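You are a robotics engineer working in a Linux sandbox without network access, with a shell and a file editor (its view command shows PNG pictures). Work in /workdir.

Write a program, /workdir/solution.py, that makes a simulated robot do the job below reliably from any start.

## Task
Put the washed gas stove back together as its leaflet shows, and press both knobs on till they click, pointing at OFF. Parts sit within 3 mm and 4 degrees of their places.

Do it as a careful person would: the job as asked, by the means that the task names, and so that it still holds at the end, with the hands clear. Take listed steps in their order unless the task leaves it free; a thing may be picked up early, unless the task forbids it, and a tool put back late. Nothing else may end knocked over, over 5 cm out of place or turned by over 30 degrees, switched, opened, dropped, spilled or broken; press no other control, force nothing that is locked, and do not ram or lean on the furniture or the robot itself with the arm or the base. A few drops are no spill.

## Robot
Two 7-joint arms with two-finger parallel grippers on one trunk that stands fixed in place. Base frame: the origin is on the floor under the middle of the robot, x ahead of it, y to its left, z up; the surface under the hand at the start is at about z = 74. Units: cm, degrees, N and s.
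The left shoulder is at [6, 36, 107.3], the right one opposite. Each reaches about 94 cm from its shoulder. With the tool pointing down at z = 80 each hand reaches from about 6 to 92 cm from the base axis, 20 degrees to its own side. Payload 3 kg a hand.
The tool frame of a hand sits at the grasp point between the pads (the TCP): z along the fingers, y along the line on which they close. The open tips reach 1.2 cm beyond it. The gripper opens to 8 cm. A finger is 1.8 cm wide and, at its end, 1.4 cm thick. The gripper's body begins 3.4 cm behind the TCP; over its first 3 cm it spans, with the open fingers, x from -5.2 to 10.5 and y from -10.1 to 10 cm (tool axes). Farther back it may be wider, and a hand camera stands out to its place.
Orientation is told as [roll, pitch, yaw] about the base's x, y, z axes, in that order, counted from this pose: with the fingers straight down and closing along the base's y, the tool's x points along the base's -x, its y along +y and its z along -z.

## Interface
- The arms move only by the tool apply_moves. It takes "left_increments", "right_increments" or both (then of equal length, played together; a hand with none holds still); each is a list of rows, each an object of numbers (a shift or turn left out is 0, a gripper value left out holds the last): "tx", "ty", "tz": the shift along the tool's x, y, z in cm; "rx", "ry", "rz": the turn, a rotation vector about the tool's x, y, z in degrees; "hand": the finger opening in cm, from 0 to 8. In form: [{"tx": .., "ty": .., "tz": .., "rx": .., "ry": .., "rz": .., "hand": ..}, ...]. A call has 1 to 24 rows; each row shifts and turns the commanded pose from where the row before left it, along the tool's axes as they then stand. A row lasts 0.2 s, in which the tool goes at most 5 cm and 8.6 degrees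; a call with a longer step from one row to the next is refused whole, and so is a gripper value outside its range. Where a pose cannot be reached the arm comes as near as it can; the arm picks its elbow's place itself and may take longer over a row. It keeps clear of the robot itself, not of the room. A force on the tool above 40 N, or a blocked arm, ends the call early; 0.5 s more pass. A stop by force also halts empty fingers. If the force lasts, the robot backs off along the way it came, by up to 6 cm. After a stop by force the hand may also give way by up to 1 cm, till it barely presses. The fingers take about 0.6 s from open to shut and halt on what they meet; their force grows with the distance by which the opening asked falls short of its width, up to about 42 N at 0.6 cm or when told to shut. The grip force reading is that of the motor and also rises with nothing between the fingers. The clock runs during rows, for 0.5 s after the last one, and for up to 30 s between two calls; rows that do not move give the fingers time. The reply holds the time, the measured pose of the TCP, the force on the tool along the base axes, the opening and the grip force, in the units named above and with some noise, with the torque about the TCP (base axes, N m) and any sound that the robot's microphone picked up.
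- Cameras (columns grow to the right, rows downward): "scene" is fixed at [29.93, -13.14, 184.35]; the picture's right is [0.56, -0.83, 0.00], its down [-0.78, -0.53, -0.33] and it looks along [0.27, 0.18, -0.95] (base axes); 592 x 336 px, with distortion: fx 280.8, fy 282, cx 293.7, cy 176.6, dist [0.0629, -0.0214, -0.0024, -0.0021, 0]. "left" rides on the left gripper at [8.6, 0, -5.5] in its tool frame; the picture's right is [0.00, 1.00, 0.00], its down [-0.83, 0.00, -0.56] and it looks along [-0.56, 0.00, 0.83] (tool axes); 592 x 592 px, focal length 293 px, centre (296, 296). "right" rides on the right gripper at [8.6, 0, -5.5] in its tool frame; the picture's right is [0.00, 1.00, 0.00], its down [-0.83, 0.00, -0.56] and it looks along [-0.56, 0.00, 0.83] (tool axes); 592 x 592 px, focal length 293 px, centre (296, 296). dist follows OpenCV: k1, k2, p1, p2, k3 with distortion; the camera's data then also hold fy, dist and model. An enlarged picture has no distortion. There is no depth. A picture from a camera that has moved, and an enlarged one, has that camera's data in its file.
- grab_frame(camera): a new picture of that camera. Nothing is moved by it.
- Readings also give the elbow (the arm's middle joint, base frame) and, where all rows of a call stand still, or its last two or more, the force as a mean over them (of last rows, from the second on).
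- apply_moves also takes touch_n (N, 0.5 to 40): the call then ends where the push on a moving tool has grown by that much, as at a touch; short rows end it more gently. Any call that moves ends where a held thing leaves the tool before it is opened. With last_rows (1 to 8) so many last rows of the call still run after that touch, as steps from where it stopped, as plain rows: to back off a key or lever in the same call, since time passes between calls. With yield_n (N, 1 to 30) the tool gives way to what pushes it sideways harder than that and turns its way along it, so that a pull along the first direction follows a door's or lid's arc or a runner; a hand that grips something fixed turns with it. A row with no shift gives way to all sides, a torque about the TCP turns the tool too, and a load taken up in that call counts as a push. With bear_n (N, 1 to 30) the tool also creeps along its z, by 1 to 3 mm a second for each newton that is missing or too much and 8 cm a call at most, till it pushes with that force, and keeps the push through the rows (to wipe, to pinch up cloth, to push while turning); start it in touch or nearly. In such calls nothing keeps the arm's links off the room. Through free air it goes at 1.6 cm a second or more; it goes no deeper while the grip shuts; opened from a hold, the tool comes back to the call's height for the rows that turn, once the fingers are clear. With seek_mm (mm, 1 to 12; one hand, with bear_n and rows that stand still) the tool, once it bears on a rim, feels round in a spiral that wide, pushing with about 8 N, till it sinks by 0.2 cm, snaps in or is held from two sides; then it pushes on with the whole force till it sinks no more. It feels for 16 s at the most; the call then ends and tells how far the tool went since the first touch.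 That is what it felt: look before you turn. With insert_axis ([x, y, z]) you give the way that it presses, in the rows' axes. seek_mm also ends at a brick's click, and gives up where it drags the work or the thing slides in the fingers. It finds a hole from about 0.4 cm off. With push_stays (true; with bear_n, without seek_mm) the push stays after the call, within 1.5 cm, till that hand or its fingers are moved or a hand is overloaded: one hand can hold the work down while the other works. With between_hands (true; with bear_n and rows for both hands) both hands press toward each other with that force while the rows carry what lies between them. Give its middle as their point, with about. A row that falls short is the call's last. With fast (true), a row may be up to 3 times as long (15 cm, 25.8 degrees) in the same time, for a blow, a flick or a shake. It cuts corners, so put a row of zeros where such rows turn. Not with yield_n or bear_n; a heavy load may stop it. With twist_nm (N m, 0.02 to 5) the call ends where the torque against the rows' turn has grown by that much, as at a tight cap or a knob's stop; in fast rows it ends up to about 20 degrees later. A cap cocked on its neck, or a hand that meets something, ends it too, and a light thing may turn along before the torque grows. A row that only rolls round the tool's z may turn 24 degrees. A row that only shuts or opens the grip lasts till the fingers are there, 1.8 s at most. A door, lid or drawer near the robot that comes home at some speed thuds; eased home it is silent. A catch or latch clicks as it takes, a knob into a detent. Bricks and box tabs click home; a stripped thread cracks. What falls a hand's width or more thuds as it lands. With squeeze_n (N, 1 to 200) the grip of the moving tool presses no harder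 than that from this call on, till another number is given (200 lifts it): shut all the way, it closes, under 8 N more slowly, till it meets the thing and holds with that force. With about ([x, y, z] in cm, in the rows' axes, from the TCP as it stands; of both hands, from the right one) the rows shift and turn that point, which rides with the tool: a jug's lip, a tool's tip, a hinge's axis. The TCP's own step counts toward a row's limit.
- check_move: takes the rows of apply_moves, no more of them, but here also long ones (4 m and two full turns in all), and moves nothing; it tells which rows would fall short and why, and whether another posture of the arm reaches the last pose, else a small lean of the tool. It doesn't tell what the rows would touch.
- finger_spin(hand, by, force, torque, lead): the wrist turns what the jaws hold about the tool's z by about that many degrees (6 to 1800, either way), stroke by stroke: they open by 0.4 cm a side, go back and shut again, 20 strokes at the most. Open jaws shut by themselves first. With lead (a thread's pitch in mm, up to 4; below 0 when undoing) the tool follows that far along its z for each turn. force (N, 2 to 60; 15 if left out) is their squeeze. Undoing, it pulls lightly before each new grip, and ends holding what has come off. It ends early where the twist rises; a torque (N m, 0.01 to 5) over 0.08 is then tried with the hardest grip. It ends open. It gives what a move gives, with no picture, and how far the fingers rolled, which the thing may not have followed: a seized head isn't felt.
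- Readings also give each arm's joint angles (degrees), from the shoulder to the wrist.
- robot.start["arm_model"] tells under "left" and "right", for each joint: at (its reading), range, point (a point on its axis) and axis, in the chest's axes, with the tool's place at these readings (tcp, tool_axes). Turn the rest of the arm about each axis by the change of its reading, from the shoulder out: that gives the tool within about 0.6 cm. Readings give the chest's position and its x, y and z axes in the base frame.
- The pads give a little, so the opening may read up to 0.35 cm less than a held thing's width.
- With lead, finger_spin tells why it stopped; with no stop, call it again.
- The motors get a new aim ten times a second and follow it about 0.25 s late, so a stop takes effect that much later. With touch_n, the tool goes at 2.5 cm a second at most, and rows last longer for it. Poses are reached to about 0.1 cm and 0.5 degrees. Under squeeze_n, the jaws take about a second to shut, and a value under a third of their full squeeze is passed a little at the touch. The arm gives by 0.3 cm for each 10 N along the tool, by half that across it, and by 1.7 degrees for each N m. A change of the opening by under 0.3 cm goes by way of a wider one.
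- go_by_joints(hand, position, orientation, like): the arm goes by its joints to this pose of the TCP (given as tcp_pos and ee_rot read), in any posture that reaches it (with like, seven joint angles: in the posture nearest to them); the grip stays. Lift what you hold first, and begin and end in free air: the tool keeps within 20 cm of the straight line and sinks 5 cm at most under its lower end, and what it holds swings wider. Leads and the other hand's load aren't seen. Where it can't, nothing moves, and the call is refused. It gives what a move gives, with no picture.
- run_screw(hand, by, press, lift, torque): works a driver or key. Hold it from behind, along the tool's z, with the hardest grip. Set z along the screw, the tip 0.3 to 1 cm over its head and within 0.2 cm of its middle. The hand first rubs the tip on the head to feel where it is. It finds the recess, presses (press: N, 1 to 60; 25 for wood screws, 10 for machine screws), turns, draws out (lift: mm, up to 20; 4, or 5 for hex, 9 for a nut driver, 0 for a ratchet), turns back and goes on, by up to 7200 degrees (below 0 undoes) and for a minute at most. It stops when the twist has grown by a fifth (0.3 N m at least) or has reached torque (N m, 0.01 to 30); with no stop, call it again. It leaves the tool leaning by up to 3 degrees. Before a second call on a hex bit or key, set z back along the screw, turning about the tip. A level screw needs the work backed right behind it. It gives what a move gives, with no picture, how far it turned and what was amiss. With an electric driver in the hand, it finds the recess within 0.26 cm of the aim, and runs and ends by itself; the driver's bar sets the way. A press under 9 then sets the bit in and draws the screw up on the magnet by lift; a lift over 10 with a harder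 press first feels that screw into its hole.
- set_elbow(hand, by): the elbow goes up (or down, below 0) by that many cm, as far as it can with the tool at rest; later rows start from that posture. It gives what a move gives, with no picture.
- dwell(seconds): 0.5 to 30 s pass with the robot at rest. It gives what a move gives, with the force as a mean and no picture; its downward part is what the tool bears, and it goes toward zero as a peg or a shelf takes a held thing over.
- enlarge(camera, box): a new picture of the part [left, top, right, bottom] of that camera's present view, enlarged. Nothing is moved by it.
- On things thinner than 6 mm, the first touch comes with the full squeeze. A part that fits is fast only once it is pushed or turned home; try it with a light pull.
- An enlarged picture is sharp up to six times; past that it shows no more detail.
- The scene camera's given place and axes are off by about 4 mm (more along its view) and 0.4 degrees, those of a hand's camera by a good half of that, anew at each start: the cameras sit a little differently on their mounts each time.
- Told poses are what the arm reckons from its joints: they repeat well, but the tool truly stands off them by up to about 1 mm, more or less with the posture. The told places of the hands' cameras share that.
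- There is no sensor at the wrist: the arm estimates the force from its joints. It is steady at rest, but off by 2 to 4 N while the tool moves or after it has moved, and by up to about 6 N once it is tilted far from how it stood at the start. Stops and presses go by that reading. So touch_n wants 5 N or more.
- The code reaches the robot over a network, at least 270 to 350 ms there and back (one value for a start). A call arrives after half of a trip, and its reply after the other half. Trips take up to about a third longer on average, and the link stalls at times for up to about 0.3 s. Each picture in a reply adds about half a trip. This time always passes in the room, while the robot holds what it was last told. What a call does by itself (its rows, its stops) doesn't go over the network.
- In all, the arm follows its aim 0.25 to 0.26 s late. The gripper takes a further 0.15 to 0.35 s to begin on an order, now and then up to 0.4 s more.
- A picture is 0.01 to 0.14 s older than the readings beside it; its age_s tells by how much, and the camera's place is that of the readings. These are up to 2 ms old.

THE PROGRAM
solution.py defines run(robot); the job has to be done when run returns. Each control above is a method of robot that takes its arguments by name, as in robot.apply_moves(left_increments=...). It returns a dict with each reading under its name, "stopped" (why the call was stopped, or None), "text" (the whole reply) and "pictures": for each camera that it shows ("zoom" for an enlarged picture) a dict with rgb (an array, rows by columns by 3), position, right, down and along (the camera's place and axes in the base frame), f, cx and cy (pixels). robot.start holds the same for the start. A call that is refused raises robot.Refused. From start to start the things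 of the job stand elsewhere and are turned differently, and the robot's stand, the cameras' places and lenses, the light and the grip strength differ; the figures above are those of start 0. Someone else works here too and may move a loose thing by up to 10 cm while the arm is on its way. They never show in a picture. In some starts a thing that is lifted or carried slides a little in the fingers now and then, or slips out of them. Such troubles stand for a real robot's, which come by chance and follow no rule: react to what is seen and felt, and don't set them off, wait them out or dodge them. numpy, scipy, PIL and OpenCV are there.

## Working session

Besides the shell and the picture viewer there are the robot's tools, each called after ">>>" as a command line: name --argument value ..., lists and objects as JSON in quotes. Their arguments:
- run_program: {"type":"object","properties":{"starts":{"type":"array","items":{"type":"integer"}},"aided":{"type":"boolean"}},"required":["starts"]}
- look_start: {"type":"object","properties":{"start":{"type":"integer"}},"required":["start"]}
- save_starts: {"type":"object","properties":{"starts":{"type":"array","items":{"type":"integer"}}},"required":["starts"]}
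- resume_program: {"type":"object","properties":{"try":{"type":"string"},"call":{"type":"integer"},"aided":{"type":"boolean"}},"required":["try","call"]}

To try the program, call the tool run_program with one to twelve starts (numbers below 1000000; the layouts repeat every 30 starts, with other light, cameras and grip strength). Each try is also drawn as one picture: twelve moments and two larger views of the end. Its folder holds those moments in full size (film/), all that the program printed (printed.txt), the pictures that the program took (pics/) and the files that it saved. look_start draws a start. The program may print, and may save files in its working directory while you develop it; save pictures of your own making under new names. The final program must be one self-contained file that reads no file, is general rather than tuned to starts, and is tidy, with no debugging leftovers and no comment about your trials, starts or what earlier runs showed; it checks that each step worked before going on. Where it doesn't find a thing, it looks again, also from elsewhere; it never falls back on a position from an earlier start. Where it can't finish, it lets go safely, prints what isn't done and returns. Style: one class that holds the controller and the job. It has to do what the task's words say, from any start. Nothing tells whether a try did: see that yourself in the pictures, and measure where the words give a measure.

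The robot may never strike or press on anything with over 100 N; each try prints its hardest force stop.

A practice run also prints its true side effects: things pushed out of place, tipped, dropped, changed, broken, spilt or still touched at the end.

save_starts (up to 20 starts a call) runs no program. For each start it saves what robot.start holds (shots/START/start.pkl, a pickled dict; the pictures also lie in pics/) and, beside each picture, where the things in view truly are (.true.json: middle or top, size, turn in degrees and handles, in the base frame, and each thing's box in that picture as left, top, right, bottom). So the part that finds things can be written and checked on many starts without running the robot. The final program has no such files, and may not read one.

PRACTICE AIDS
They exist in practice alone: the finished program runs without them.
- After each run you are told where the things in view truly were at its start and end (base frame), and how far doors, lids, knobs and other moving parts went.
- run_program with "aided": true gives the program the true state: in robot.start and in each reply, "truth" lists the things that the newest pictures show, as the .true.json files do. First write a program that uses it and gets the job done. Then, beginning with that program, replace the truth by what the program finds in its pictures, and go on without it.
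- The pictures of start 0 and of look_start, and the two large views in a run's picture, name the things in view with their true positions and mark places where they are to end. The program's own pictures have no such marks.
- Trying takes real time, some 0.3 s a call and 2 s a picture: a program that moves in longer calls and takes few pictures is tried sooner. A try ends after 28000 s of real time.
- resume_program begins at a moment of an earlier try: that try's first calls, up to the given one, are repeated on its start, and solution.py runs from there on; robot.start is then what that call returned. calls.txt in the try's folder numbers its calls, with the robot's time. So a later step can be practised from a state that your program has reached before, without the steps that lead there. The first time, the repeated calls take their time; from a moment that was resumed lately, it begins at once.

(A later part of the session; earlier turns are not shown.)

```bash
cd /workdir && for s in 3 7 9 12; do echo "== $s"; grep -E "STAGED|PICK|LOWER|LINE_UP|PUT_DOWN|failed|heard [^Ns]|over 40|limit|LOOK_FOR|CHECK" runs/012_start$s/log.txt | sed -E 's/ +cpu [0-9]+$//' | cut -c1-190; done
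```

```text
== 3
[46 125s] LOOK_FOR knob [61.   39.14 73.81] => (60.99 39.16 73.82 h-32.1 l0.0)
[46 125s] STAGED invert knob (60.99 39.16 73.82 h-32.1 l0.0) TRUE [60.9, 39.1, 75.1] h-32 l0 foot 74.0
[48 136s] PICK left knob => None tool (60.97 39.11 79.69 h-16.9 l23.8) w 5.31 J [-28, 31, 23, 138, 7, -8, -34]
[58 170s] LOOK_FOR knob [60.99 39.16 73.82] => (53.70 39.95 73.85 h-31.3 l1.2)
[58 170s] STAGED invert knob (53.70 39.95 73.85 h-31.3 l1.2) TRUE [53.6, 40.0, 75.1] h-31 l0 foot 74.0
[64 189s] PICK left knob => (0.89 0.07 2.16 h-15.0 l24.0) tool (53.60 39.94 79.64 h-46.2 l25.1) w 3.04 J [-57, 31, 48, 147, 24, -2, -87]
[70 198s] LINE_UP left knob => [(0.75 0.08 2.31 h-15.5 l32.5) [24.54 (60.99 39.16 75.71 h-30.0 l87.0) 0.0]] tool (62.54 37.48 79.91 h-45.6 l54.7) w 3.04 J [20, 54, -14, 82, -20, 90, -30]
[72 206s] LOWER left knob => True tool (62.55 37.43 76.23 h-45.8 l54.3) w 3.04 J [19, 58, -13, 80, -19, 88, -30]
[84 241s] LOOK_FOR knob [60.98 39.13 75.49] => (61.68 38.51 75.86 h112.5 l79.1)
[84 241s] STAGED invert knob (61.68 38.51 75.86 h159.7 l100.9) TRUE [62.4, 37.7, 75.7] h-46 l101 foot 73.4
[94 274s] LOOK_FOR knob [60.98 39.13 75.49] => (61.68 38.53 75.86 h111.2 l79.1)
[94 274s] STAGED restore knob (61.68 38.53 75.86 h160.9 l100.9) TRUE [62.4, 37.7, 75.7] h-46 l101 foot 73.4
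[104 307s] LOOK_FOR knob [60.98 39.13 75.49] => (61.70 38.52 75.79 h110.4 l79.0)
[111 325s] PICK left knob => (1.55 -0.01 1.54 h149.8 l56.2) tool (63.23 36.99 79.27 h-45.4 l45.0) w 3.04 J [18, 51, -14, 86, -12, 83, -35]
[114 329s] LINE_UP left knob => [(1.61 0.04 1.55 h149.9 l56.2) [1.01 (61.70 38.52 74.58 h-180.0 l24.0) 0.0]] tool (62.08 38.27 80.18 h-30.4 l31.9) w 3.04 J [-48, 41, 48, 135, 37, -12, -83]
[118 339s] LOWER left knob => False tool (62.12 38.08 77.70 h-30.1 l31.9) w 3.04 J [-48, 45, 46, 133, 35, -14, -84]
[122 344s] LINE_UP left knob => [(1.64 0.06 1.54 h150.7 l56.2) [1.01 (61.70 38.52 74.58 h-180.0 l24.0) 0.0]] tool (62.20 38.25 80.24 h-30.1 l32.1) w 3.04 J [-49, 41, 48, 135, 36, -11, -82]
[127 355s] LOWER left knob => True tool (62.13 38.08 77.19 h-29.7 l31.9) w 3.04 J [-47, 46, 46, 133, 33, -16, -82]
[141 399s] LOOK_FOR knob [61.68 38.45 75.02] => (61.91 38.22 73.91 h-15.2 l1.3)
[147 414s] PICK left knob => (0.00 -0.03 2.11 h14.7 l0.3) tool (61.89 38.23 79.47 h-0.6 l1.3) w 3.04 J [-16, 30, 12, 125, -14, 25, 7]
[153 422s] LINE_UP left knob => [(-0.06 -0.02 2.51 h15.3 l1.4) [0.05 (54.12 6.59 81.51 h0.0 l0.0) 0.0]] tool (54.21 6.58 87.52 h15.2 l1.1) w 3.01 J [9, 21, 22, 123, -12, 38, 55]
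[155 430s] LOWER left knob => True tool (54.17 6.60 84.11 h15.4 l1.1) w 3.01 J [11, 25, 20, 123, -14, 34, 56]
[161 440s] CHECK left knob => (-11.22 10.61 7.80 h0.8 l0.8)
[166 457s] LOOK_FOR crown [ 69.49 -26.69  73.95] => (69.48 -26.69 73.94 h-0.0 l0.0)
[166 457s] STAGED invert crown (69.48 -26.69 73.94 h-0.0 l0.0) TRUE [69.6, -26.7, 75.7] h109 l0 foot 74.0
[172 475s] PICK right crown => (2.03 0.03 3.20 h60.0 l32.3) tool (69.42 -26.65 81.23 h60.0 l32.3) w 4.06 J [-41, 49, 45, 118, -11, 11, -60]
[175 484s] LINE_UP right crown => [(2.13 -0.08 3.16 h59.9 l32.4) [24.93 (69.26 -26.64 76.00 h-135.1 l87.0) 0.2]] tool (70.26 -30.29 79.65 h-74.9 l54.7) w 4.06 J [-15, 54, 10, 84, 43, 74, 43]
[177 490s] LOWER right crown => True tool (70.30 -30.31 76.47 h-75.5 l54.6) w 4.06 J [-15, 58, 10, 82, 43, 73, 42]
[189 527s] LOOK_FOR crown [ 69.27 -26.64  76.38] => None
[197 549s] LOOK_FOR crown [44.92  4.62 76.  ] => None
[206 585s] LOOK_FOR crown [32.79 62.91 76.  ] => None
[212 610s] LOOK_FOR crown [46.98 70.8  76.  ] => None
[218 636s] LOOK_FOR crown [57.47  6.68 76.  ] => None
[256 749s] LOOK_FOR crown [ 60.73 -54.52  73.97] => None
[272 802s] LOOK_FOR crown [ 68.59 -54.36  73.94] => None
[280 833s] LOOK_FOR crown [56.04 52.19 73.96] => None
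[280 833s] STAGED lost crown
== 7
[46 124s] LOOK_FOR knob [82.2  46.19 73.9 ] => (82.25 46.24 73.92 h-160.8 l0.0)
[46 124s] STAGED invert knob (82.25 46.24 73.92 h-160.8 l0.0) TRUE [82.3, 46.3, 75.1] h-161 l0 foot 74.0
[52 143s] PICK left knob => (1.02 -0.01 2.13 h149.9 l23.7) tool (82.29 46.26 79.78 h-10.6 l23.7) w 3.07 J [-28, 56, 22, 87, -22, 19, -10]
[59 158s] LINE_UP left knob => [(0.78 0.07 1.97 h147.3 l22.3) [28.1 (82.25 46.24 75.74 h-30.0 l75.0) 0.0]] tool (81.36 48.07 79.76 h118.0 l52.7) w 3.07 J [-32, 63, 21, 73, 46, 51, 64]
[61 165s] LOWER left knob => True tool (81.35 48.04 76.42 h117.4 l52.8) w 3.07 J [-32, 67, 21, 70, 46, 50, 61]
[75 208s] LOOK_FOR knob [82.26 46.21 75.85] => (66.30 53.48 73.98 h134.5 l1.1)
[75 208s] STAGED invert knob (66.30 53.48 73.98 h134.5 l1.1) TRUE [66.3, 53.5, 75.1] h135 l0 foot 74.0
[82 233s] PICK left knob => (1.17 0.02 1.96 h75.3 l32.3) tool (66.26 53.48 79.81 h-150.2 l31.2) w 3.07 J [-47, 64, 43, 73, -29, 87, -153]
[91 253s] LINE_UP left knob => [(0.97 0.07 2.02 h-50.3 l32.1) [25.26 (82.25 46.24 75.80 h165.0 l84.0) 0.0]] tool (81.30 48.25 79.78 h114.9 l52.4) w 3.07 J [-30, 64, 17, 70, 47, 56, 63]
[93 259s] LOWER left knob => False tool (81.46 48.26 79.44 h115.2 l51.9) w 3.07 J [-30, 64, 17, 69, 47, 55, 63]
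[97 264s] LINE_UP left knob => [(0.95 0.06 2.02 h-50.2 l32.1) [24.45 (82.25 46.24 75.81 h165.0 l87.0) 0.2]] tool (81.34 48.26 79.80 h114.7 l54.5) w 3.07 J [-31, 64, 18, 69, 48, 56, 61]
[100 287s] LOWER left knob => False tool (81.75 48.22 79.31 h114.7 l55.4) w 3.07 J [-30, 66, 18, 66, 48, 58, 62]
[104 293s] LINE_UP left knob => [(0.98 0.10 2.04 h-50.6 l32.1) [24.44 (82.25 46.24 75.81 h165.0 l87.0) 0.2]] tool (81.45 48.20 79.66 h114.5 l54.9) w 3.07 J [-30, 65, 18, 68, 48, 57, 61]
[107 316s] LOWER left knob => False tool (81.60 48.19 79.26 h114.4 l55.2) w 3.07 J [-30, 65, 18, 68, 48, 57, 60]
[111 322s] LINE_UP left knob => [(1.02 0.09 2.02 h-50.6 l32.6) [24.47 (82.25 46.24 75.81 h165.0 l87.0) 0.2]] tool (81.39 48.31 79.69 h114.9 l54.8) w 3.07 J [-30, 65, 18, 68, 48, 57, 62]
[113 327s] LOWER left knob => False tool (81.46 48.31 79.32 h114.8 l54.3) w 3.07 J [-30, 65, 17, 68, 48, 57, 61]
[117 333s] LINE_UP left knob => [(0.94 0.10 2.02 h-51.3 l32.1) [24.47 (82.25 46.24 75.81 h165.0 l87.0) 0.2]] tool (81.45 48.35 79.64 h114.8 l54.7) w 3.07 J [-30, 65, 17, 68, 48, 58, 62]
[119 338s] LOWER left knob => False tool (81.40 48.31 79.33 h114.2 l54.6) w 3.07 J [-30, 65, 18, 68, 49, 57, 60]
[124 348s] PUT_DOWN left => None
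[135 386s] LOOK_FOR knob [82.23 46.28 78.93] => (85.33 49.55 76.27 h77.6 l0.3)
[135 386s] STAGED invert knob (85.33 49.55 76.27 h-155.0 l179.7) TRUE [85.4, 49.6, 75.1] h59 l180 foot 74.0
[145 420s] LOOK_FOR knob [82.23 46.28 78.93] => (85.34 49.55 76.24 h72.8 l0.4)
[145 420s] STAGED restore knob (85.34 49.55 76.24 h-148.2 l179.6) TRUE [85.4, 49.6, 75.1] h59 l180 foot 74.0
[151 438s] PICK left knob => (0.10 -0.03 0.19 h-104.9 l32.3) tool (85.34 49.53 79.90 h-32.2 l32.8) w 3.55 J [-37, 67, 35, 75, -10, 24, -51]
[158 458s] LINE_UP left knob => [(-0.11 0.04 0.12 h-105.0 l32.6) [25.82 (82.25 46.24 75.85 h-105.1 l84.0) 0.0]] tool (82.29 46.32 79.52 h150.6 l51.4) w 3.55 J [-60, 87, 60, 87, -63, 9, -205]
[161 465s] LOWER left knob => False tool (82.33 46.32 78.00 h150.0 l51.4) w 3.55 J [-60, 89, 60, 85, -63, 9, -207]
[164 471s] LINE_UP left knob => [(-0.11 0.04 0.09 h-105.4 l32.7) [25.8 (82.25 46.24 75.85 h-104.7 l84.0) 0.0]] tool (82.23 46.27 79.55 h150.8 l51.6) w 3.55 J [-60, 87, 60, 87, -62, 9, -205]
[168 485s] LOWER left knob => False tool (82.58 46.37 77.28 h145.9 l50.5) w 3.55 J [-62, 96, 66, 83, -71, 16, -210]
[171 491s] LINE_UP left knob => [(-0.13 0.04 0.10 h-105.0 l32.5) [25.84 (82.25 46.24 75.85 h-104.2 l84.0) 0.0]] tool (82.31 46.28 79.41 h150.4 l51.4) w 3.55 J [-62, 91, 63, 86, -70, 13, -202
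[175 505s] LOWER left knob => True tool (83.00 46.61 76.15 h144.7 l49.7) w 3.55 J [-60, 96, 64, 80, -72, 15, -210]
[191 564s] LOOK_FOR knob [82.98 46.6  75.98] => (82.74 45.95 75.81 h-41.8 l82.6)
[191 564s] STAGED restore knob (82.74 45.95 75.81 h-19.1 l97.4) TRUE [83.8, 45.4, 75.7] h172 l98 foot 73.2
[201 598s] LOOK_FOR knob [82.98 46.6  75.98] => (82.76 45.95 75.83 h-35.7 l82.6)
[207 614s] PICK left knob => (1.51 0.03 -0.05 h0.1 l84.1) tool (84.09 45.17 78.93 h-31.0 l5.3) w 3.07 J [-13, 67, 13, 55, -20, 58, -28]
[213 622s] LINE_UP left knob => [(1.67 -0.09 -0.15 h0.4 l84.4) [16.05 (82.76 45.95 75.65 h-30.0 l66.0) 0.0]] tool (84.07 45.28 79.84 h-29.8 l29.4) w 3.07 J [-33, 62, 31, 82, -12, 21, -41]
[215 629s] LOWER left knob => True tool (84.11 45.20 76.34 h-29.8 l29.8) w 3.07 J [-32, 66, 30, 79, -12, 19, -42]
[229 676s] LOOK_FOR knob [82.74 45.88 75.64] => (84.24 46.13 75.89 h-77.8 l82.7)
[236 694s] PICK left knob => (1.58 -0.03 0.06 h29.6 l84.0) tool (85.48 45.23 79.00 h-41.0 l8.1) w 3.05 J [-13, 69, 14, 53, -23, 56, -37]
[240 701s] LINE_UP left knob => [(1.72 0.02 -0.06 h29.9 l84.0) [15.92 (82.76 45.95 75.65 h75.0 l66.0) 0.0]] tool (83.66 46.89 80.00 h45.4 l29.7) w 3.05 J [8, 57, -19, 82, -15, 21, 58]
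[243 708s] LOWER left knob => False tool (83.90 47.01 79.20 h45.4 l30.2) w 3.05 J [8, 59, -19, 81, -14, 21, 59]
[248 718s] LINE_UP left knob => [(1.70 -0.11 -0.10 h29.6 l84.2) [15.9 (82.76 45.95 75.65 h-30.0 l66.0) 0.0]] tool (83.46 44.57 79.98 h-59.9 l30.2) w 3.05 J [-42, 72, 47, 71, -20, 43, -70]
[250 726s] LOWER left knob => True tool (83.69 44.65 76.47 h-59.7 l30.0) w 3.05 J [-40, 75, 45, 68, -20, 41, -71]
[264 772s] LOOK_FOR knob [82.83 45.91 75.7 ] => (83.17 44.72 75.78 h129.6 l82.3)
[271 790s] PICK left knob => None tool (83.10 42.52 79.68 h-67.9 l35.2) w 5.35 J [-1, 69, 7, 52, -45, 71, -46]
[282 828s] LOOK_FOR knob [83.17 44.72 75.78] => (83.18 44.69 75.78 h95.1 l82.4)
[288 844s] PICK left knob => (1.73 -0.01 0.01 h165.2 l88.4) tool (83.72 43.12 78.97 h-69.5 l9.2) w 3.07 J [-10, 70, 13, 49, -23, 66, -64]
[294 851s] LINE_UP left knob => [(1.90 -0.07 -0.14 h165.1 l88.0) [12.79 (82.76 45.95 75.50 h135.0 l57.0) 0.2]] tool (83.69 44.56 79.86 h-59.6 l31.2) w 3.07 J [-36, 67, 38, 72, -5, 41, -77]
[296 858s] LOWER left knob => True tool (83.71 44.47 76.61 h-59.5 l30.7) w 3.07 J [-34, 71, 36, 68, -6, 40, -78]
[310 904s] LOOK_FOR knob [82.78 45.9  75.76] => (82.90 45.56 73.95 h12.2 l1.8)
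[316 920s] PICK left knob => None tool (82.72 45.69 82.09 h-122.8 l1.9) w 5.28 J [-24, 62, 28, 64, -29, 58, -118]
[327 956s] LOOK_FOR knob [82.9  45.56 73.95] => (82.91 45.57 73.97 h12.2 l1.8)
[333 973s] PICK left knob => (0.07 0.04 2.10 h-60.0 l0.1) tool (82.84 45.55 79.58 h-47.9 l1.6) w 3.05 J [-16, 63, 15, 62, -16, 55, -48]
[336 977s] LINE_UP left knob => [(0.00 -0.14 2.10 h-60.7 l0.8) [0.0 (63.98 21.52 81.61 h0.0 l0.0) 0.0]] tool (63.99 21.47 87.12 h-59.9 l0.3) w 3.05 J [-11, 27, 25, 116, -18, 40, -34]
[338 985s] LOWER left knob => True tool (64.10 21.56 83.76 h-60.6 l1.1) w 3.05 J [-9, 31, 23, 116, -21, 36, -32]
[344 995s] CHECK left knob => (-11.30 10.52 7.75 h-1.6 l0.8)
[349 1014s] LOOK_FOR ring cover [ 87.96 -13.3   73.9 ] => (87.90 -13.30 73.93 h0.0 l0.0)
[349 1014s] STAGED invert ring cover (87.90 -13.30 73.93 h0.0 l0.0) TRUE [87.7, -13.1, 74.5] h-1 l0 foot 74.0
[355 1031s] PICK right ring cover => (0.69 3.59 1.46 h-30.3 l23.9) tool (85.98 -16.37 79.02 h-30.5 l24.0) w 2.40 J [16, 67, 0, 59, -28, 40, 65]
[361 1045s] LINE_UP right ring cover => [(0.39 3.63 1.46 h-30.3 l23.6) [18.22 (88.12 -13.42 80.17 h-135.9 l72.0) 0.0]] tool (84.22 -13.92 83.44 h-104.7 l84.2) w 2.40 J [-21, 80, 47, 63, 53, 
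[363 1052s] LOWER right ring cover => True tool (84.23 -13.83 79.66 h-105.1 l84.2) w 2.40 J [-19, 85, 46, 58, 53, 52, 52]
[367 1063s]   ! apply_moves  heard thud [] [37.77, -53.89, 109.83] [2.2, -1.2, 3.0] w 2.98
[379 1102s] LOOK_FOR ring cover [ 88.12 -13.35  79.91] => None
[391 1145s] LOOK_FOR ring cover [64.67 22.87 76.  ] => None
[397 1159s] LOOK_FOR ring cover [81.55 50.68 76.  ] => None
[409 1214s] LOOK_FOR ring cover [ 41.84 -22.29  76.  ] => (44.16 -25.30 75.07 h-51.2 l0.0)
[409 1214s] STAGED invert ring cover (44.16 -25.30 75.07 h163.2 l180.0) TRUE [44.1, -25.2, 74.5] h39 l180 foot 74.0
[419 1252s] LOOK_FOR ring cover [ 88.12 -13.35  79.91] => (92.95 -5.42 77.75 h179.5 l52.6)
[419 1252s] STAGED restore ring cover (92.95 -5.42 77.75 h177.8 l127.4) TRUE [44.1, -25.2, 74.5] h39 l180 foot 74.0
[419 1252s] STAGED trouble the ring cover lies where no hand can take it
== 9
[46 125s] LOOK_FOR knob [70.51 36.22 73.8 ] => (70.54 36.24 73.80 h-102.9 l0.0)
[46 125s] STAGED invert knob (70.54 36.24 73.80 h-102.9 l0.0) TRUE [70.5, 36.3, 75.1] h-104 l0 foot 74.0
[48 135s] PICK left knob => None tool (70.51 36.22 79.65 h-42.8 l24.0) w 5.29 J [-39, 46, 35, 116, -18, 12, -41]
[60 177s] LOOK_FOR knob [70.54 36.24 73.8 ] => (64.78 35.09 73.86 h-109.6 l0.2)
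[60 177s] STAGED invert knob (64.78 35.09 73.86 h-109.6 l0.2) TRUE [64.8, 35.2, 75.1] h-109 l0 foot 74.0
[66 197s] PICK left knob => (0.95 0.06 2.16 h30.3 l24.0) tool (64.73 35.10 79.67 h-79.2 l23.8) w 3.07 J [-45, 43, 41, 120, -6, 26, -86]
[70 206s] LINE_UP left knob => [(0.93 -0.01 2.14 h30.7 l23.5) [27.05 (70.54 36.24 75.64 h60.0 l78.0) 0.0]] tool (70.69 38.15 79.73 h89.8 l53.8) w 3.07 J [-20, 50, 8, 90, 50, 68, 43]
[72 212s] LOWER left knob => False tool (70.60 38.16 79.50 h90.4 l53.4) w 3.07 J [-20, 50, 8, 90, 50, 68, 44]
[74 217s]   ! apply_moves stopped in row 12 (left hand): the force on the tool passed its limit at 40 N (the readings are from after the heard None [] [69.36, 38.16, 80.34] [-1.6, -3.3, 2.8]
[74 217s]   travel failed left (69.37 38.19 79.63 h120.7 l54.5) (69.36 38.16 80.34 h119.9 l53.8) [-22.2, 39.5, 12.5, 110.5, 79.0, 43.5, 39.1] 0.04625026224815106
[74 217s] LINE_UP left knob => [(0.93 -0.01 2.14 h30.7 l23.5) None] tool (69.36 38.16 80.34 h119.9 l53.8) w 3.07 J [-22, 40, 12, 110, 79, 44, 39]
[76 221s]   ! apply_moves stopped in row 8 (left hand): the force on the tool passed its limit at 40 N (the readings are from after the  heard None [] [69.38, 38.22, 80.52] [-0.9, -1.2, 4.3]
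[76 221s]   travel failed left (69.37 38.19 79.63 h120.7 l54.5) (69.38 38.22 80.52 h120.7 l54.2) [-22.4, 39.3, 12.7, 110.7, 79.7, 43.7, 39.2] 0.04625026224815106
[76 221s] LINE_UP left knob => [(0.93 -0.01 2.14 h30.7 l23.5) None] tool (69.38 38.22 80.52 h120.7 l54.2) w 3.07 J [-22, 39, 13, 111, 80, 44, 39]
[78 226s]   ! apply_moves stopped in row 9 (left hand): the force on the tool passed its limit at 40 N (the readings are from after the  heard None [] [69.29, 38.07, 80.29] [-2.8, -3.7, 5.8]
[78 226s]   travel failed left (69.37 38.19 79.63 h120.7 l54.5) (69.29 38.07 80.29 h120.3 l54.1) [-22.4, 39.5, 12.8, 110.8, 80.1, 43.3, 38.3] 0.04625026224815106
[78 226s] LINE_UP left knob => [(0.93 -0.01 2.14 h30.7 l23.5) None] tool (69.29 38.07 80.29 h120.3 l54.1) w 3.07 J [-22, 40, 13, 111, 80, 43, 38]
[82 231s] LINE_UP left knob => [(0.95 0.03 2.14 h30.4 l23.6) [27.15 (70.54 36.24 75.64 h90.0 l78.0) 0.1]] tool (69.40 38.17 80.14 h119.9 l53.8) w 3.07 J [-22, 40, 13, 111, 81, 42, 37]
[85 238s] LOWER left knob => False tool (69.50 38.25 79.74 h118.5 l52.9) w 3.07 J [-22, 40, 13, 111, 82, 41, 35]
[89 246s]   ! apply_moves  heard thud, thud [] [69.45, 38.3, 79.83] [-0.7, -1.8, 3.7] w 3.89
[90 248s] PUT_DOWN left => None
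[101 284s] LOOK_FOR knob [70.66 36.29 79.2 ] => None
[111 317s] LOOK_FOR knob [64.78 35.09 73.86] => (54.91 38.58 73.88 h100.3 l0.9)
[111 317s] STAGED invert knob (54.91 38.58 73.88 h100.3 l0.9) TRUE [54.9, 38.7, 75.1] h100 l0 foot 74.0
[121 351s] LOOK_FOR knob [70.66 36.29 79.2 ] => None
[131 385s] LOOK_FOR knob [64.78 35.09 73.86] => (54.91 38.58 73.84 h100.4 l0.9)
[131 385s] STAGED restore knob (54.91 38.58 73.84 h100.4 l0.9) TRUE [54.9, 38.7, 75.1] h100 l0 foot 74.0
[137 400s] LOOK_FOR knob [70.66 36.29 79.2 ] => None
[147 445s] LOOK_FOR knob [64.78 35.09 73.86] => (54.88 38.57 73.95 h100.6 l0.9)
[153 461s] PICK left knob => (-0.01 -0.05 2.13 h-165.2 l0.2) tool (54.89 38.60 79.52 h-64.9 l1.2) w 3.03 J [-22, 23, 16, 138, -21, 20, -52]
[156 466s] LINE_UP left knob => [(0.09 0.04 2.15 h-165.1 l0.4) [0.05 (54.06 6.48 81.49 h-0.0 l0.0) 0.0]] tool (54.23 6.38 87.21 h-165.1 l0.4) w 3.03 J [-12, 28, 43, 123, -29, 40, -114]
[158 474s] LOWER left knob => True tool (54.02 6.57 83.76 h-165.0 l0.6) w 3.03 J [-9, 31, 40, 123, -34, 36, -111]
[165 487s] CHECK left knob => (-11.24 10.62 7.81 h-0.2 l0.8)
[169 499s] LOOK_FOR burner base [79.1  20.83 74.01] => (78.91 20.43 73.78 h-0.0 l0.0)
[169 499s] STAGED invert burner base (78.91 20.43 73.78 h-0.0 l0.0) TRUE [78.9, 20.5, 75.1] h-159 l0 foot 74.0
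[175 519s] PICK left burner base => (1.06 -4.18 2.35 h-30.3 l23.8) tool (80.97 24.04 79.80 h-30.3 l23.9) w 0.48 J [-11, 54, 22, 90, -18, 18, -15]
[177 528s]   ! apply_moves stopped in row 16 (left hand): the force on the tool passed its limit at 40 N (the readings are from after the heard None [] [65.75, 36.19, 82.96] [-3.1, -4.3, 6.8
[177 528s]   travel failed left (65.68 36.32 82.92 h119.7 l81.2) (65.75 36.19 82.96 h118.6 l79.7) [-44.6, 44.9, 29.2, 115.7, 82.1, 60.1, 25.3] 0.02051616860158489
[177 528s] LINE_UP left burner base => [(1.06 -4.18 2.35 h-30.3 l23.8) None] tool (65.75 36.19 82.96 h118.6 l79.7) w 0.48 J [-45, 45, 29, 116, 82, 60, 25]
[181 535s]   ! apply_moves stopped in row 2 (left hand): the force on the tool passed its limit at 40 N (the readings are from after the  heard None [] [65.58, 36.38, 82.96] [-1.9, -3.6, 3.8
[181 535s] LINE_UP left burner base => [(0.54 -4.27 2.34 h-30.6 l23.3) None] tool (65.58 36.38 82.96 h120.0 l81.0) w 0.48 J [-45, 45, 30, 117, 84, 60, 23]
[182 537s]   ! apply_moves stopped in row 1 (left hand): the force on the tool passed its limit at 40 N (the readings are from after the  heard None [] [65.55, 36.27, 83.1] [-1.1, -2.8, 4.1]
[184 540s] LINE_UP left burner base => [(0.46 -4.27 2.35 h-30.7 l22.4) [17.12 (70.54 36.24 80.15 h89.4 l72.0) 0.1]] tool (65.51 36.39 83.36 h119.0 l83.0) w 0.48 J [-46, 46, 30, 116, 84, 62, 
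[187 549s]   ! apply_moves stopped in row 4 (left hand): the force on the tool passed its limit at 40 N (the readings are from after the  heard None [] [65.5, 36.55, 81.74] [-4.9, -0.6, -4.0
[187 549s] LOWER left burner base => False tool (65.50 36.55 81.74 h122.5 l77.9) w 0.48 J [-45, 44, 30, 119, 91, 55, 17]
[189 554s]   ! apply_moves stopped in row 5 (left hand): the force on the tool passed its limit at 40 N (the readings are from after the  heard None [] [65.61, 36.16, 83.79] [-4.5, -8.4, 11.
[189 554s]   travel failed left (65.65 36.33 83.33 h117.6 l85.6) (65.61 36.16 83.79 h118.5 l84.7) [-46.4, 45.8, 29.9, 116.3, 84.2, 64.0, 21.9] 0.01920961376081279
[189 554s] LINE_UP left burner base => [(0.46 -4.27 2.35 h-30.7 l22.4) None] tool (65.61 36.16 83.79 h118.5 l84.7) w 0.48 J [-46, 46, 30, 116, 84, 64, 22]
[194 562s] LINE_UP left burner base => [(0.44 -4.25 2.37 h-30.7 l20.2) [18.02 (70.54 36.24 80.10 h89.2 l75.0) 0.0]] tool (65.67 36.33 83.61 h118.1 l83.1) w 0.48 J [-46, 46, 29, 116, 84, 63, 
[196 566s]   ! apply_moves stopped in row 4 (left hand): the force on the tool passed its limit at 40 N (the readings are from after the  heard None [] [65.79, 36.39, 83.34] [-0.2, -3.7, 6.3
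[198 570s]   ! apply_moves stopped in row 3 (left hand): the force on the tool passed its limit at 40 N (the readings are from after the  heard None [] [64.56, 36.44, 81.36] [-2.2, -1.8, 3.3
[199 572s] LOWER left burner base => False tool (64.70 36.46 81.39 h120.9 l76.0) w 0.48 J [-44, 43, 29, 119, 88, 55, 19]
[204 582s] PUT_DOWN left => None
[217 626s] LOOK_FOR burner base [69.58 36.7  81.39] => (69.42 33.06 73.84 h-90.8 l0.3)
[217 626s] STAGED invert burner base (69.42 33.06 73.84 h-90.8 l0.3) TRUE [69.4, 33.2, 75.1] h-51 l0 foot 74.0
[224 655s] PICK left burner base => (1.37 -4.20 2.06 h-89.9 l32.2) tool (69.37 28.93 79.82 h179.2 l32.1) w 0.48 J [-20, 67, 43, 66, -32, 92, -160]
[230 673s] LINE_UP left burner base => [(0.79 -4.17 2.30 h-90.1 l31.7) [15.02 (78.91 20.43 80.20 h30.2 l66.0) 0.0]] tool (74.12 20.37 83.22 h119.2 l82.3) w 0.48 J [-31, 56, 37, 102, 94, 47, 
[232 680s] LOWER left burner base => True tool (74.14 20.45 79.52 h119.3 l82.2) w 0.48 J [-30, 60, 36, 99, 93, 48, 21]
[235 690s]   ! apply_moves  heard thud [] [56.06, 37.46, 109.99] [-2.3, -2.2, 1.0] w 1.15
[247 729s] LOOK_FOR burner base [78.95 20.43 80.01] => None
[257 762s] LOOK_FOR burner base [69.42 33.06 73.84] => None
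[269 803s] LOOK_FOR burner base [53.75  7.83 76.  ] => (62.54 14.83 75.94 h-179.4 l0.2)
[269 803s] STAGED invert burner base (62.54 14.83 75.94 h0.9 l179.8) TRUE [62.6, 14.9, 75.1] h133 l180 foot 74.0
[279 836s] LOOK_FOR burner base [78.95 20.43 80.01] => None
[289 869s] LOOK_FOR burner base [69.42 33.06 73.84] => None
[301 910s] LOOK_FOR burner base [53.95  7.58 76.  ] => None
[312 952s] LOOK_FOR burner base [ 44.62 112.87  76.  ] => None
[323 992s] LOOK_FOR burner base [63.56 14.31 76.  ] => (62.56 14.85 75.93 h-154.1 l0.4)
[323 992s] STAGED restore burner base (62.56 14.85 75.93 h-15.3 l179.6) TRUE [62.6, 14.9, 75.1] h133 l180 foot 74.0
[329 1012s] PICK left burner base => (-0.01 -2.88 0.41 h60.0 l31.6) tool (65.36 14.87 79.57 h-94.1 l32.3) w 3.18 J [-35, 57, 51, 111, -18, 29, -79]
[334 1022s] LINE_UP left burner base => [(-0.32 -2.67 0.12 h60.2 l31.7) [19.0 (70.54 36.24 78.06 h-60.0 l78.0) 0.0]] tool (73.01 34.89 81.84 h-119.6 l70.2) w 3.18 J [5, 46, 10, 102, -97, 70,
[336 1029s] LOWER left burner base => True tool (72.91 34.89 78.45 h-119.8 l70.5) w 3.18 J [6, 50, 9, 100, -98, 70, -33]
[339 1038s]   ! apply_moves  heard thud [] [70.51, 34.07, 92.18] [-0.4, -3.0, 2.0] w 7.99
[349 1069s] LOOK_FOR burner base [70.59 36.22 78.12] => (63.79 39.31 75.88 h-154.3 l0.7)
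[349 1069s] STAGED restore burner base (63.79 39.31 75.88 h73.1 l179.3) TRUE [63.8, 39.4, 75.1] h165 l180 foot 74.0
[356 1098s] PICK left burner base => (0.12 -2.86 0.26 h-30.3 l32.1) tool (63.56 36.44 79.67 h175.4 l32.9) w 3.18 J [-33, 57, 42, 87, -34, 85, -164]
[360 1109s] LINE_UP left burner base => [(-0.28 -2.71 0.14 h-30.2 l32.1) None] tool (71.70 34.78 81.64 h-63.2 l70.8) w 3.15 J [14, 86, 9, 28, -59, 119, -48]
[362 1113s]   travel failed left (68.18 34.91 81.84 h120.5 l72.9) (71.60 34.66 87.70 h-59.7 l70.9) [16.1, 82.8, 1.1, 24.5, -52.5, 124.2, -52.1] 0.02611956627615976
[362 1113s] LINE_UP left burner base => [(-0.28 -2.71 0.14 h-30.2 l32.1) None] tool (71.60 34.66 87.70 h-59.7 l70.9) w 3.15 J [16, 83, 1, 24, -52, 124, -52]
[364 1117s]   travel failed left (68.18 34.91 81.84 h120.5 l72.9) (71.46 34.66 89.64 h-58.5 l70.7) [17.4, 81.3, -4.6, 24.6, -47.1, 125.1, -53.3] 0.02611956627615976
[364 1117s] LINE_UP left burner base => [(-0.28 -2.71 0.14 h-30.2 l32.1) None] tool (71.46 34.66 89.64 h-58.5 l70.7) w 3.15 J [17, 81, -5, 25, -47, 125, -53]
[366 1120s]   travel failed left (68.18 34.91 81.84 h120.5 l72.9) (71.32 34.59 91.58 h-57.4 l70.6) [21.0, 80.8, -19.5, 24.4, -34.1, 125.0, -56.3] 0.02611956627615976
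[366 1120s] LINE_UP left burner base => [(-0.28 -2.71 0.14 h-30.2 l32.1) None] tool (71.32 34.59 91.58 h-57.4 l70.6) w 3.15 J [21, 81, -20, 24, -34, 125, -56]
[368 1123s]   travel failed left (68.18 34.91 81.84 h120.5 l72.9) (71.12 34.60 93.45 h-56.6 l70.8) [23.3, 80.0, -29.0, 25.3, -26.3, 125.5, -58.8] 0.02611956627615976
[368 1123s] LINE_UP left burner base => [(-0.28 -2.71 0.14 h-30.2 l32.1) None] tool (71.12 34.60 93.45 h-56.6 l70.8) w 3.15 J [23, 80, -29, 25, -26, 126, -59]
[376 1141s] PUT_DOWN left => None
[378 1148s]   ! apply_moves  heard thud, thud, thud [] [38.02, 53.99, 110.01] [-1.0, -2.2, 2.8] w 3.96
[389 1189s] LOOK_FOR burner base [68.84 33.13 93.15] => None
[399 1223s] LOOK_FOR burner base [63.79 39.31 75.88] => None
[411 1262s] LOOK_FOR burner base [53.95  7.58 76.  ] => None
[422 1303s] LOOK_FOR burner base [59.61 21.69 76.  ] => None
[432 1337s] LOOK_FOR burner base [48.91 21.19 76.  ] => None
[442 1371s] LOOK_FOR burner base [45.98 29.46 76.  ] => None
[448 1391s] LOOK_FOR burner base [79.1  20.83 74.01] => None
[464 1446s] LOOK_FOR burner base [85.19 37.34 74.  ] => None
[506 1586s] LOOK_FOR burner base [80.49  3.84 73.79] => None
[514 1611s] LOOK_FOR burner base [ 89.39 -40.9   74.02] => None
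[524 1655s] LOOK_FOR burner base [ 76.31 -27.98  74.01] => None
[535 1696s] LOOK_FOR burner base [55.62 22.55 74.01] => None
[546 1738s] LOOK_FOR burner base [ 95.16 -13.92  73.79] => (92.52 -22.58 76.42 h0.1 l50.9)
[546 1738s] STAGED restore burner base (92.52 -22.58 76.42 h0.1 l50.9) 
[546 1738s] STAGED trouble the burner base lies where no hand can take it
== 12
[46 126s] LOOK_FOR knob [56.65 37.46 73.81] => (56.59 37.45 73.83 h151.4 l0.0)
[46 126s] STAGED invert knob (56.59 37.45 73.83 h151.4 l0.0) TRUE [56.6, 37.3, 75.1] h150 l0 foot 74.0
[52 148s] PICK left knob => (0.94 -0.04 2.17 h-165.0 l24.1) tool (56.56 37.52 79.65 h-14.0 l24.1) w 3.03 J [-32, 29, 32, 145, 28, -15, -48]
[59 160s] LINE_UP left knob => [(0.79 0.13 2.10 h-161.0 l22.1) [28.83 (56.59 37.45 75.66 h120.0 l78.0) 0.2]] tool (58.21 35.92 79.65 h-41.7 l55.6) w 3.03 J [-14, 54, 30, 89, -44, 101, -9]
[61 168s] LOWER left knob => True tool (58.16 35.92 76.47 h-41.0 l56.0) w 3.03 J [-12, 58, 28, 87, -44, 100, -8]
[75 212s] LOOK_FOR knob [56.61 37.47 75.96] => (56.62 36.86 75.76 h150.4 l82.6)
[75 212s] STAGED invert knob (56.62 36.86 75.76 h128.2 l97.4) TRUE [57.5, 36.0, 75.7] h139 l98 foot 73.8
[81 228s] PICK left knob => (1.52 -0.01 -0.11 h165.4 l84.1) tool (57.84 35.89 79.03 h-41.0 l4.1) w 3.09 J [-16, 26, 14, 132, -27, 23, -19]
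[87 236s] LINE_UP left knob => [(1.47 0.12 -0.27 h165.8 l84.1) [6.61 (56.59 37.45 76.48 h150.0 l36.0) 0.2]] tool (57.12 36.81 78.75 h-44.6 l48.0) w 3.09 J [1, 43, 8, 102, -32, 81, -17]
[89 243s] LOWER left knob => True tool (57.08 36.85 75.49 h-44.2 l48.1) w 3.09 J [1, 47, 8, 100, -32, 79, -16]
[101 280s] LOOK_FOR knob [56.6  37.48 76.77] => (58.49 36.24 76.20 h81.0 l0.3)
[101 280s] STAGED invert knob (58.49 36.24 76.20 h-81.1 l179.7) 
[111 315s] LOOK_FOR knob [56.6  37.48 76.77] => (58.51 36.23 76.16 h-160.2 l0.2)
[111 315s] STAGED restore knob (58.51 36.23 76.16 h104.8 l179.8) 
[117 335s] PICK left knob => (0.10 0.00 0.10 h104.9 l32.1) tool (58.54 36.30 79.81 h-55.2 l32.4) w 3.57 J [-47, 34, 44, 135, 51, 8, -116]
[121 344s] LINE_UP left knob => [(0.07 0.10 -0.02 h105.6 l30.0) [27.62 (56.59 37.45 75.75 h-151.2 l81.0) 0.1]] tool (56.57 37.35 79.23 h-45.2 l50.8) w 3.57 J [22, 44, -14, 102, -19, 78, -27]
[123 351s] LOWER left knob => True tool (56.52 37.37 76.02 h-45.2 l50.8) w 3.57 J [21, 48, -14, 100, -18, 76, -26]
[135 390s] LOOK_FOR knob [56.57 37.46 76.09] => (56.64 37.75 75.83 h135.5 l82.3)
[135 390s] STAGED restore knob (56.64 37.75 75.83 h135.7 l97.7) TRUE [55.9, 38.4, 75.7] h136 l98 foot 73.8
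[145 425s] LOOK_FOR knob [56.57 37.46 76.09] => (56.65 37.73 75.79 h135.9 l82.3)
[151 442s] PICK left knob => (-1.89 0.07 0.67 h-179.8 l72.0) tool (55.20 39.09 78.97 h-44.4 l25.5) w 3.09 J [-4, 23, 2, 136, 83, 17, -126]
[154 447s] LINE_UP left knob => [(-2.02 0.06 0.71 h-179.8 l71.0) [1.32 (56.65 37.73 74.39 h105.0 l18.0) 0.0]] tool (56.47 38.21 79.83 h-74.9 l53.9) w 3.09 J [57, 49, -46, 119, -16, 54, -48]
[157 456s] LOWER left knob => True tool (56.54 38.46 76.69 h-74.7 l52.3) w 3.06 J [53, 52, -43, 117, -15, 52, -48]
[172 504s] LOOK_FOR knob [56.77 37.82 74.66] => (56.67 38.12 73.89 h116.9 l1.2)
[174 510s] PICK left knob => None tool (56.67 38.03 79.49 h-48.0 l1.5) w 5.34 J [-21, 25, 17, 134, -21, 24, -35]
[184 545s] LOOK_FOR knob [56.67 38.12 73.89] => (63.17 36.02 73.96 h106.1 l0.8)
[190 562s] PICK left knob => (-0.04 -0.03 2.14 h179.9 l0.1) tool (63.15 36.04 79.52 h-74.2 l0.9) w 3.09 J [-22, 33, 20, 121, -24, 29, -57]
[196 571s] LINE_UP left knob => [(-0.10 -0.08 2.16 h172.7 l1.0) [0.12 (54.07 6.70 81.50 h0.0 l0.0) 0.0]] tool (54.09 6.64 87.19 h172.7 l0.8) w 3.09 J [-19, 31, 51, 123, -36, 42, -132]
[198 579s] LOWER left knob => True tool (54.27 6.59 83.79 h172.6 l0.9) w 3.09 J [-16, 35, 46, 122, -40, 39, -129]
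[205 594s] CHECK left knob => (-11.22 10.60 7.77 h0.4 l1.3)
[210 614s] LOOK_FOR drip ring [55.92 22.98 73.75] => (55.72 22.34 73.84 h-0.0 l0.0)
[210 614s] STAGED invert drip ring (55.72 22.34 73.84 h-0.0 l0.0) TRUE [55.7, 22.2, 75.0] h-172 l0 foot 74.0
[217 638s] PICK left drip ring => (0.80 -4.80 1.84 h-29.6 l24.3) tool (58.05 26.59 79.28 h-29.6 l24.3) w 0.31 J [-18, 32, 31, 140, 30, -12, -54]
[223 651s] LINE_UP left drip ring => [(0.35 -4.70 2.12 h-29.7 l19.6) [16.0 (56.65 37.73 83.94 h-89.2 l69.0) 0.0]] tool (61.76 38.31 86.98 h-59.7 l91.8) w 0.31 J [14, 62, 3, 73, -56, 124, -34
[225 658s] LOWER left drip ring => True tool (61.74 38.30 83.35 h-59.8 l91.3) w 0.31 J [14, 66, 3, 70, -55, 122, -33]
[233 680s] LOOK_FOR drip ring [56.62 37.75 83.76] => None
[239 709s] LOOK_FOR drip ring [55.72 22.34 73.84] => None
[248 748s] LOOK_FOR drip ring [41.72 63.16 76.  ] => None
[249 768s]   ! apply_moves  heard thud [] [48.65, 6.27, 106.17] [-0.9, 0.7, -2.3] w 7.99
[254 777s] LOOK_FOR drip ring [54.23  6.68 76.  ] => None
[263 818s] LOOK_FOR drip ring [46.  70.8 76. ] => None
[269 851s] LOOK_FOR drip ring [30.34 72.14 76.  ] => None
[315 1015s] LOOK_FOR drip ring [94.51 12.3  74.03] => None
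[324 1056s] LOOK_FOR drip ring [95.84  6.37 74.02] => None
[332 1093s] LOOK_FOR drip ring [90.7  31.22 74.05] => None
[340 1132s] LOOK_FOR drip ring [ 94.74 -18.74  73.8 ] => None
[347 1167s] LOOK_FOR drip ring [ 93.01 -66.96  74.03] => None
[347 1167s] STAGED lost drip ring
```

View /workdir/runs/012_start9/film.png

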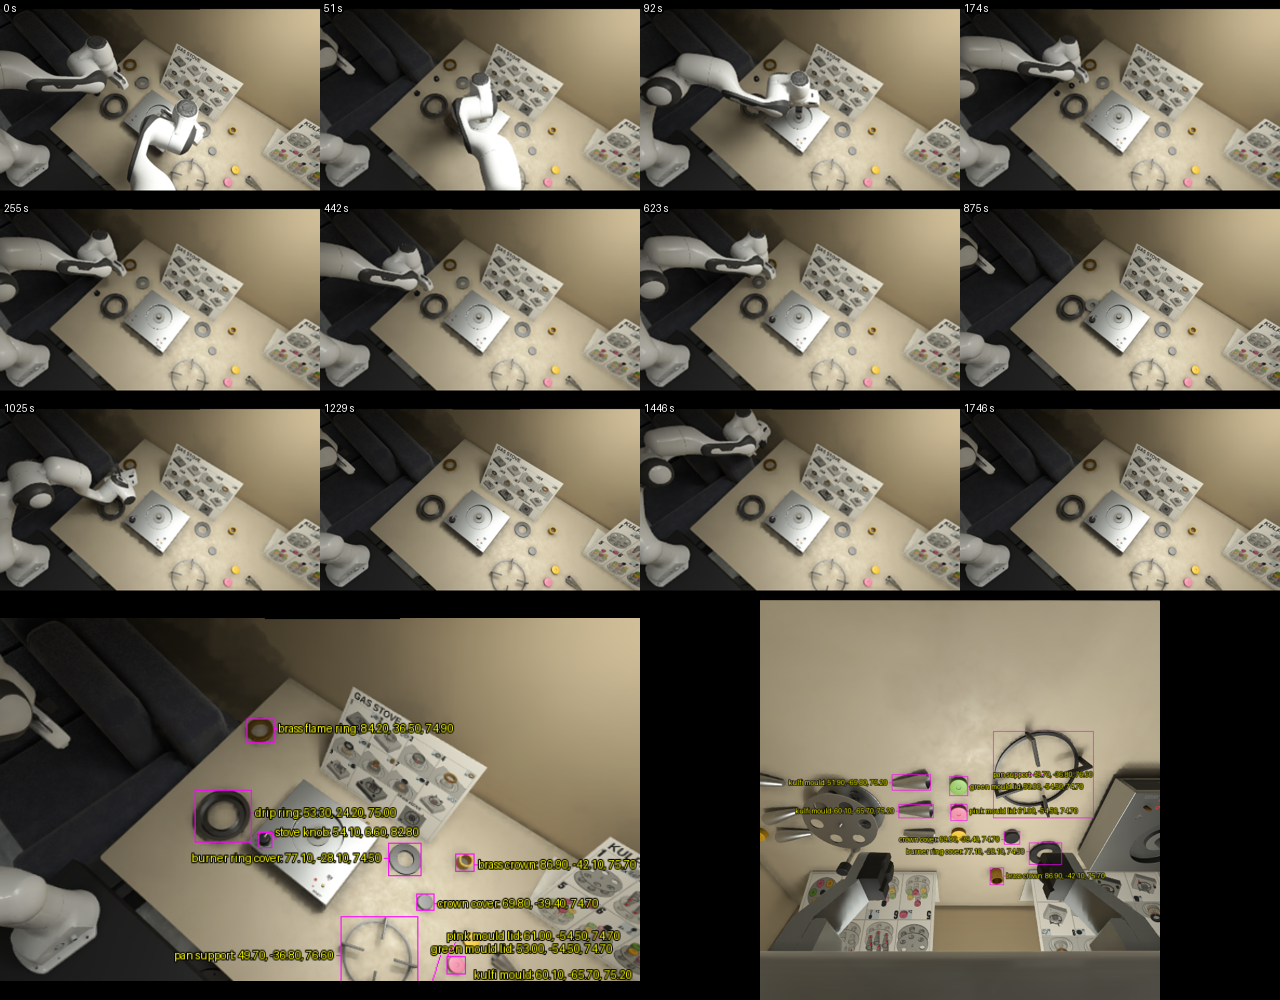

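```bash
cd /workdir && ls runs/012_start9/film; sed -n 66,92p runs/012_start9/calls.txt | cut -c1-260; ls runs/012_start9/pics | sed -n 1,100p | tr '\n' ' '; grep -n "^\[7[0-9] " runs/012_start9/log.txt | cut -c1-300
```

```text
00_0s.png
01_51s.png
02_92s.png
03_174s.png
04_255s.png
05_442s.png
06_623s.png
07_875s.png
08_1025s.png
09_1229s.png
10_1446s.png
11_1746s.png
66 197.1 s apply_moves
67 201.4 s apply_moves
68 206.4 s apply_moves
69 206.7 s grab_frame
70 207.4 s enlarge
71 210.1 s apply_moves
72 211.6 s apply_moves
73 213.7 s apply_moves
74 216.7 s apply_moves
75 218.8 s apply_moves
76 221.3 s apply_moves
77 223.3 s apply_moves
78 225.9 s apply_moves
79 227.9 s apply_moves
80 230.8 s apply_moves
81 231.2 s grab_frame
82 231.9 s enlarge
83 234.6 s apply_moves
84 236.1 s apply_moves
85 237.6 s apply_moves
86 239.7 s apply_moves
87 241.9 s apply_moves
88 243.4 s apply_moves
89 245.9 s apply_moves
90 247.9 s apply_moves
91 250.0 s apply_moves
92 255.3 s apply_moves
000_left.json 000_left.png 000_right.json 000_right.png 000_scene.json 000_scene.png 007_scene.json 007_scene.png 009_left.json 009_left.png 012_left.json 012_left.png 016_right.json 016_right.png 018_right.json 018_right.png 021_right.json 021_right.png 023_zoom.json 023_zoom.png 028_zoom.json 028_zoom.png 031_zoom.json 031_zoom.png 033_zoom.json 033_zoom.png 036_zoom.json 036_zoom.png 041_left.json 041_left.png 043_zoom.json 043_zoom.png 048_zoom.json 048_zoom.png 051_zoom.json 051_zoom.png 053_zoom.json 053_zoom.png 056_zoom.json 056_zoom.png 060_left.json 060_left.png 063_left.json 063_left.png 066_left.json 066_left.png 071_left.json 071_left.png 073_left.json 073_left.png 076_left.json 076_left.png 079_zoom.json 079_zoom.png 081_zoom.json 081_zoom.png 084_left.json 084_left.png 092_left.json 092_left.png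 093_zoom.json 093_zoom.png 106_left.json 106_left.png 107_zoom.json 107_zoom.png 120_left.json 120_left.png 122_left.json 122_left.png 124_left.json 124_left.png 127_zoom.json 127_zoom.png 129_zoom.json 129_zoom.png 131_left.json 131_left.png 133_left.json 133_left.png 136_left.json 136_left.png 138_zoom.json 138_zoom.png 141_zoom.json 141_zoom.png 143_left.json 143_left.png 145_left.json 145_left.png 148_left.json 148_left.png 150_zoom.json 150_zoom.png 153_zoom.json 153_zoom.png 155_left.json 155_left.png 157_left.json 157_left.png 83:[70 206s]    fit 59 in_hand knob [26] (70.69 35.91 79.19 h59.1 l76.6) -> (70.70 35.88 79.21 h59.6 l77.3) q0.71 TRUE [70.7, 37.1, 79.6] h83 l78 foot 76.9
84:[70 206s]    fit 60 inspect knob [26] (70.70 35.88 79.21 h59.6 l77.3) -> (70.67 35.87 79.23 h59.0 l77.3) q0.78 TRUE [70.7, 37.1, 79.6] h83 l78 foot 76.9
85:[70 206s]    fit 61 inspect knob [26] (70.70 35.88 79.21 h59.6 l77.3) -> (70.67 35.87 79.23 h59.0 l77.3) q0.78 TRUE [70.7, 37.1, 79.6] h83 l78 foot 76.9
86:[70 206s]    held (70.70 35.88 79.21 h59.0 l77.3) TRUE [70.7, 37.1, 79.6] h83 l78 foot 76.9 change (0.04 -0.05 0.03 h-0.5 l0.5)
87:[70 206s] LINE_UP left knob => [(0.93 -0.01 2.14 h30.7 l23.5) [27.05 (70.54 36.24 75.64 h60.0 l78.0) 0.0]] tool (70.69 38.15 79.73 h89.8 l53.8) w 3.07 J [-20, 50, 8, 90, 50, 68, 43] cpu 1
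88:[72 212s]   ! apply_moves stopped in row 3 (left hand): the force on the tool changed by as much as was asked; the commanded pose now li heard None [] [70.6, 38.16, 79.5] [-1.2, -3.6, 2.2] w 3.07
89:[72 212s] LOWER left knob => False tool (70.60 38.16 79.50 h90.4 l53.4) w 3.07 J [-20, 50, 8, 90, 50, 68, 44] cpu 0
90:[74 217s]   ! apply_moves stopped in row 12 (left hand): the force on the tool passed its limit at 40 N (the readings are from after the heard None [] [69.36, 38.16, 80.34] [-1.6, -3.3, 2.8] w 3.07
91:[74 217s]   travel failed left (69.37 38.19 79.63 h120.7 l54.5) (69.36 38.16 80.34 h119.9 l53.8) [-22.2, 39.5, 12.5, 110.5, 79.0, 43.5, 39.1] 0.04625026224815106
92:[74 217s] LINE_UP left knob => [(0.93 -0.01 2.14 h30.7 l23.5) None] tool (69.36 38.16 80.34 h119.9 l53.8) w 3.07 J [-22, 40, 12, 110, 79, 44, 39] cpu 0
93:[76 221s]   ! apply_moves stopped in row 8 (left hand): the force on the tool passed its limit at 40 N (the readings are from after the  heard None [] [69.38, 38.22, 80.52] [-0.9, -1.2, 4.3] w 3.07
94:[76 221s]   travel failed left (69.37 38.19 79.63 h120.7 l54.5) (69.38 38.22 80.52 h120.7 l54.2) [-22.4, 39.3, 12.7, 110.7, 79.7, 43.7, 39.2] 0.04625026224815106
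95:[76 221s] LINE_UP left knob => [(0.93 -0.01 2.14 h30.7 l23.5) None] tool (69.38 38.22 80.52 h120.7 l54.2) w 3.07 J [-22, 39, 13, 111, 80, 44, 39] cpu 0
96:[78 226s]   ! apply_moves stopped in row 9 (left hand): the force on the tool passed its limit at 40 N (the readings are from after the  heard None [] [69.29, 38.07, 80.29] [-2.8, -3.7, 5.8] w 3.07
97:[78 226s]   travel failed left (69.37 38.19 79.63 h120.7 l54.5) (69.29 38.07 80.29 h120.3 l54.1) [-22.4, 39.5, 12.8, 110.8, 80.1, 43.3, 38.3] 0.04625026224815106
98:[78 226s] LINE_UP left knob => [(0.93 -0.01 2.14 h30.7 l23.5) None] tool (69.29 38.07 80.29 h120.3 l54.1) w 3.07 J [-22, 40, 13, 111, 80, 43, 38] cpu 0
```

```bash
cd /workdir && python3 - <<'E'
import cv2, numpy as np
ims=[cv2.imread(f'runs/012_start9/pics/{n}.png') for n in ('009_left','012_left')]
g=lambda im:(255*(im/255.)**0.5).astype(np.uint8)
s=cv2.resize(g(cv2.imread('runs/012_start9/pics/007_scene.png')),(1184,672),interpolation=cv2.INTER_CUBIC)
cv2.imwrite('/tmp/a.png',np.vstack([np.hstack([g(i) for i in ims]),s]))
E
cat runs/012_start9/pics/007_scene.json
```

```text
{"position": [35.29, -28.27, 187.24], "right": [0.6213, -0.7836, 0.0], "down": [-0.7185, -0.5697, -0.3989], "along": [0.3126, 0.2478, -0.917], "f": 358.7, "cx": 293.7, "cy": 176.6, "fy": 360.3, "dist": [0.0629, -0.0214, -0.0024, -0.0021, 0], "model": "radial", "age_s": 0.031}
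```

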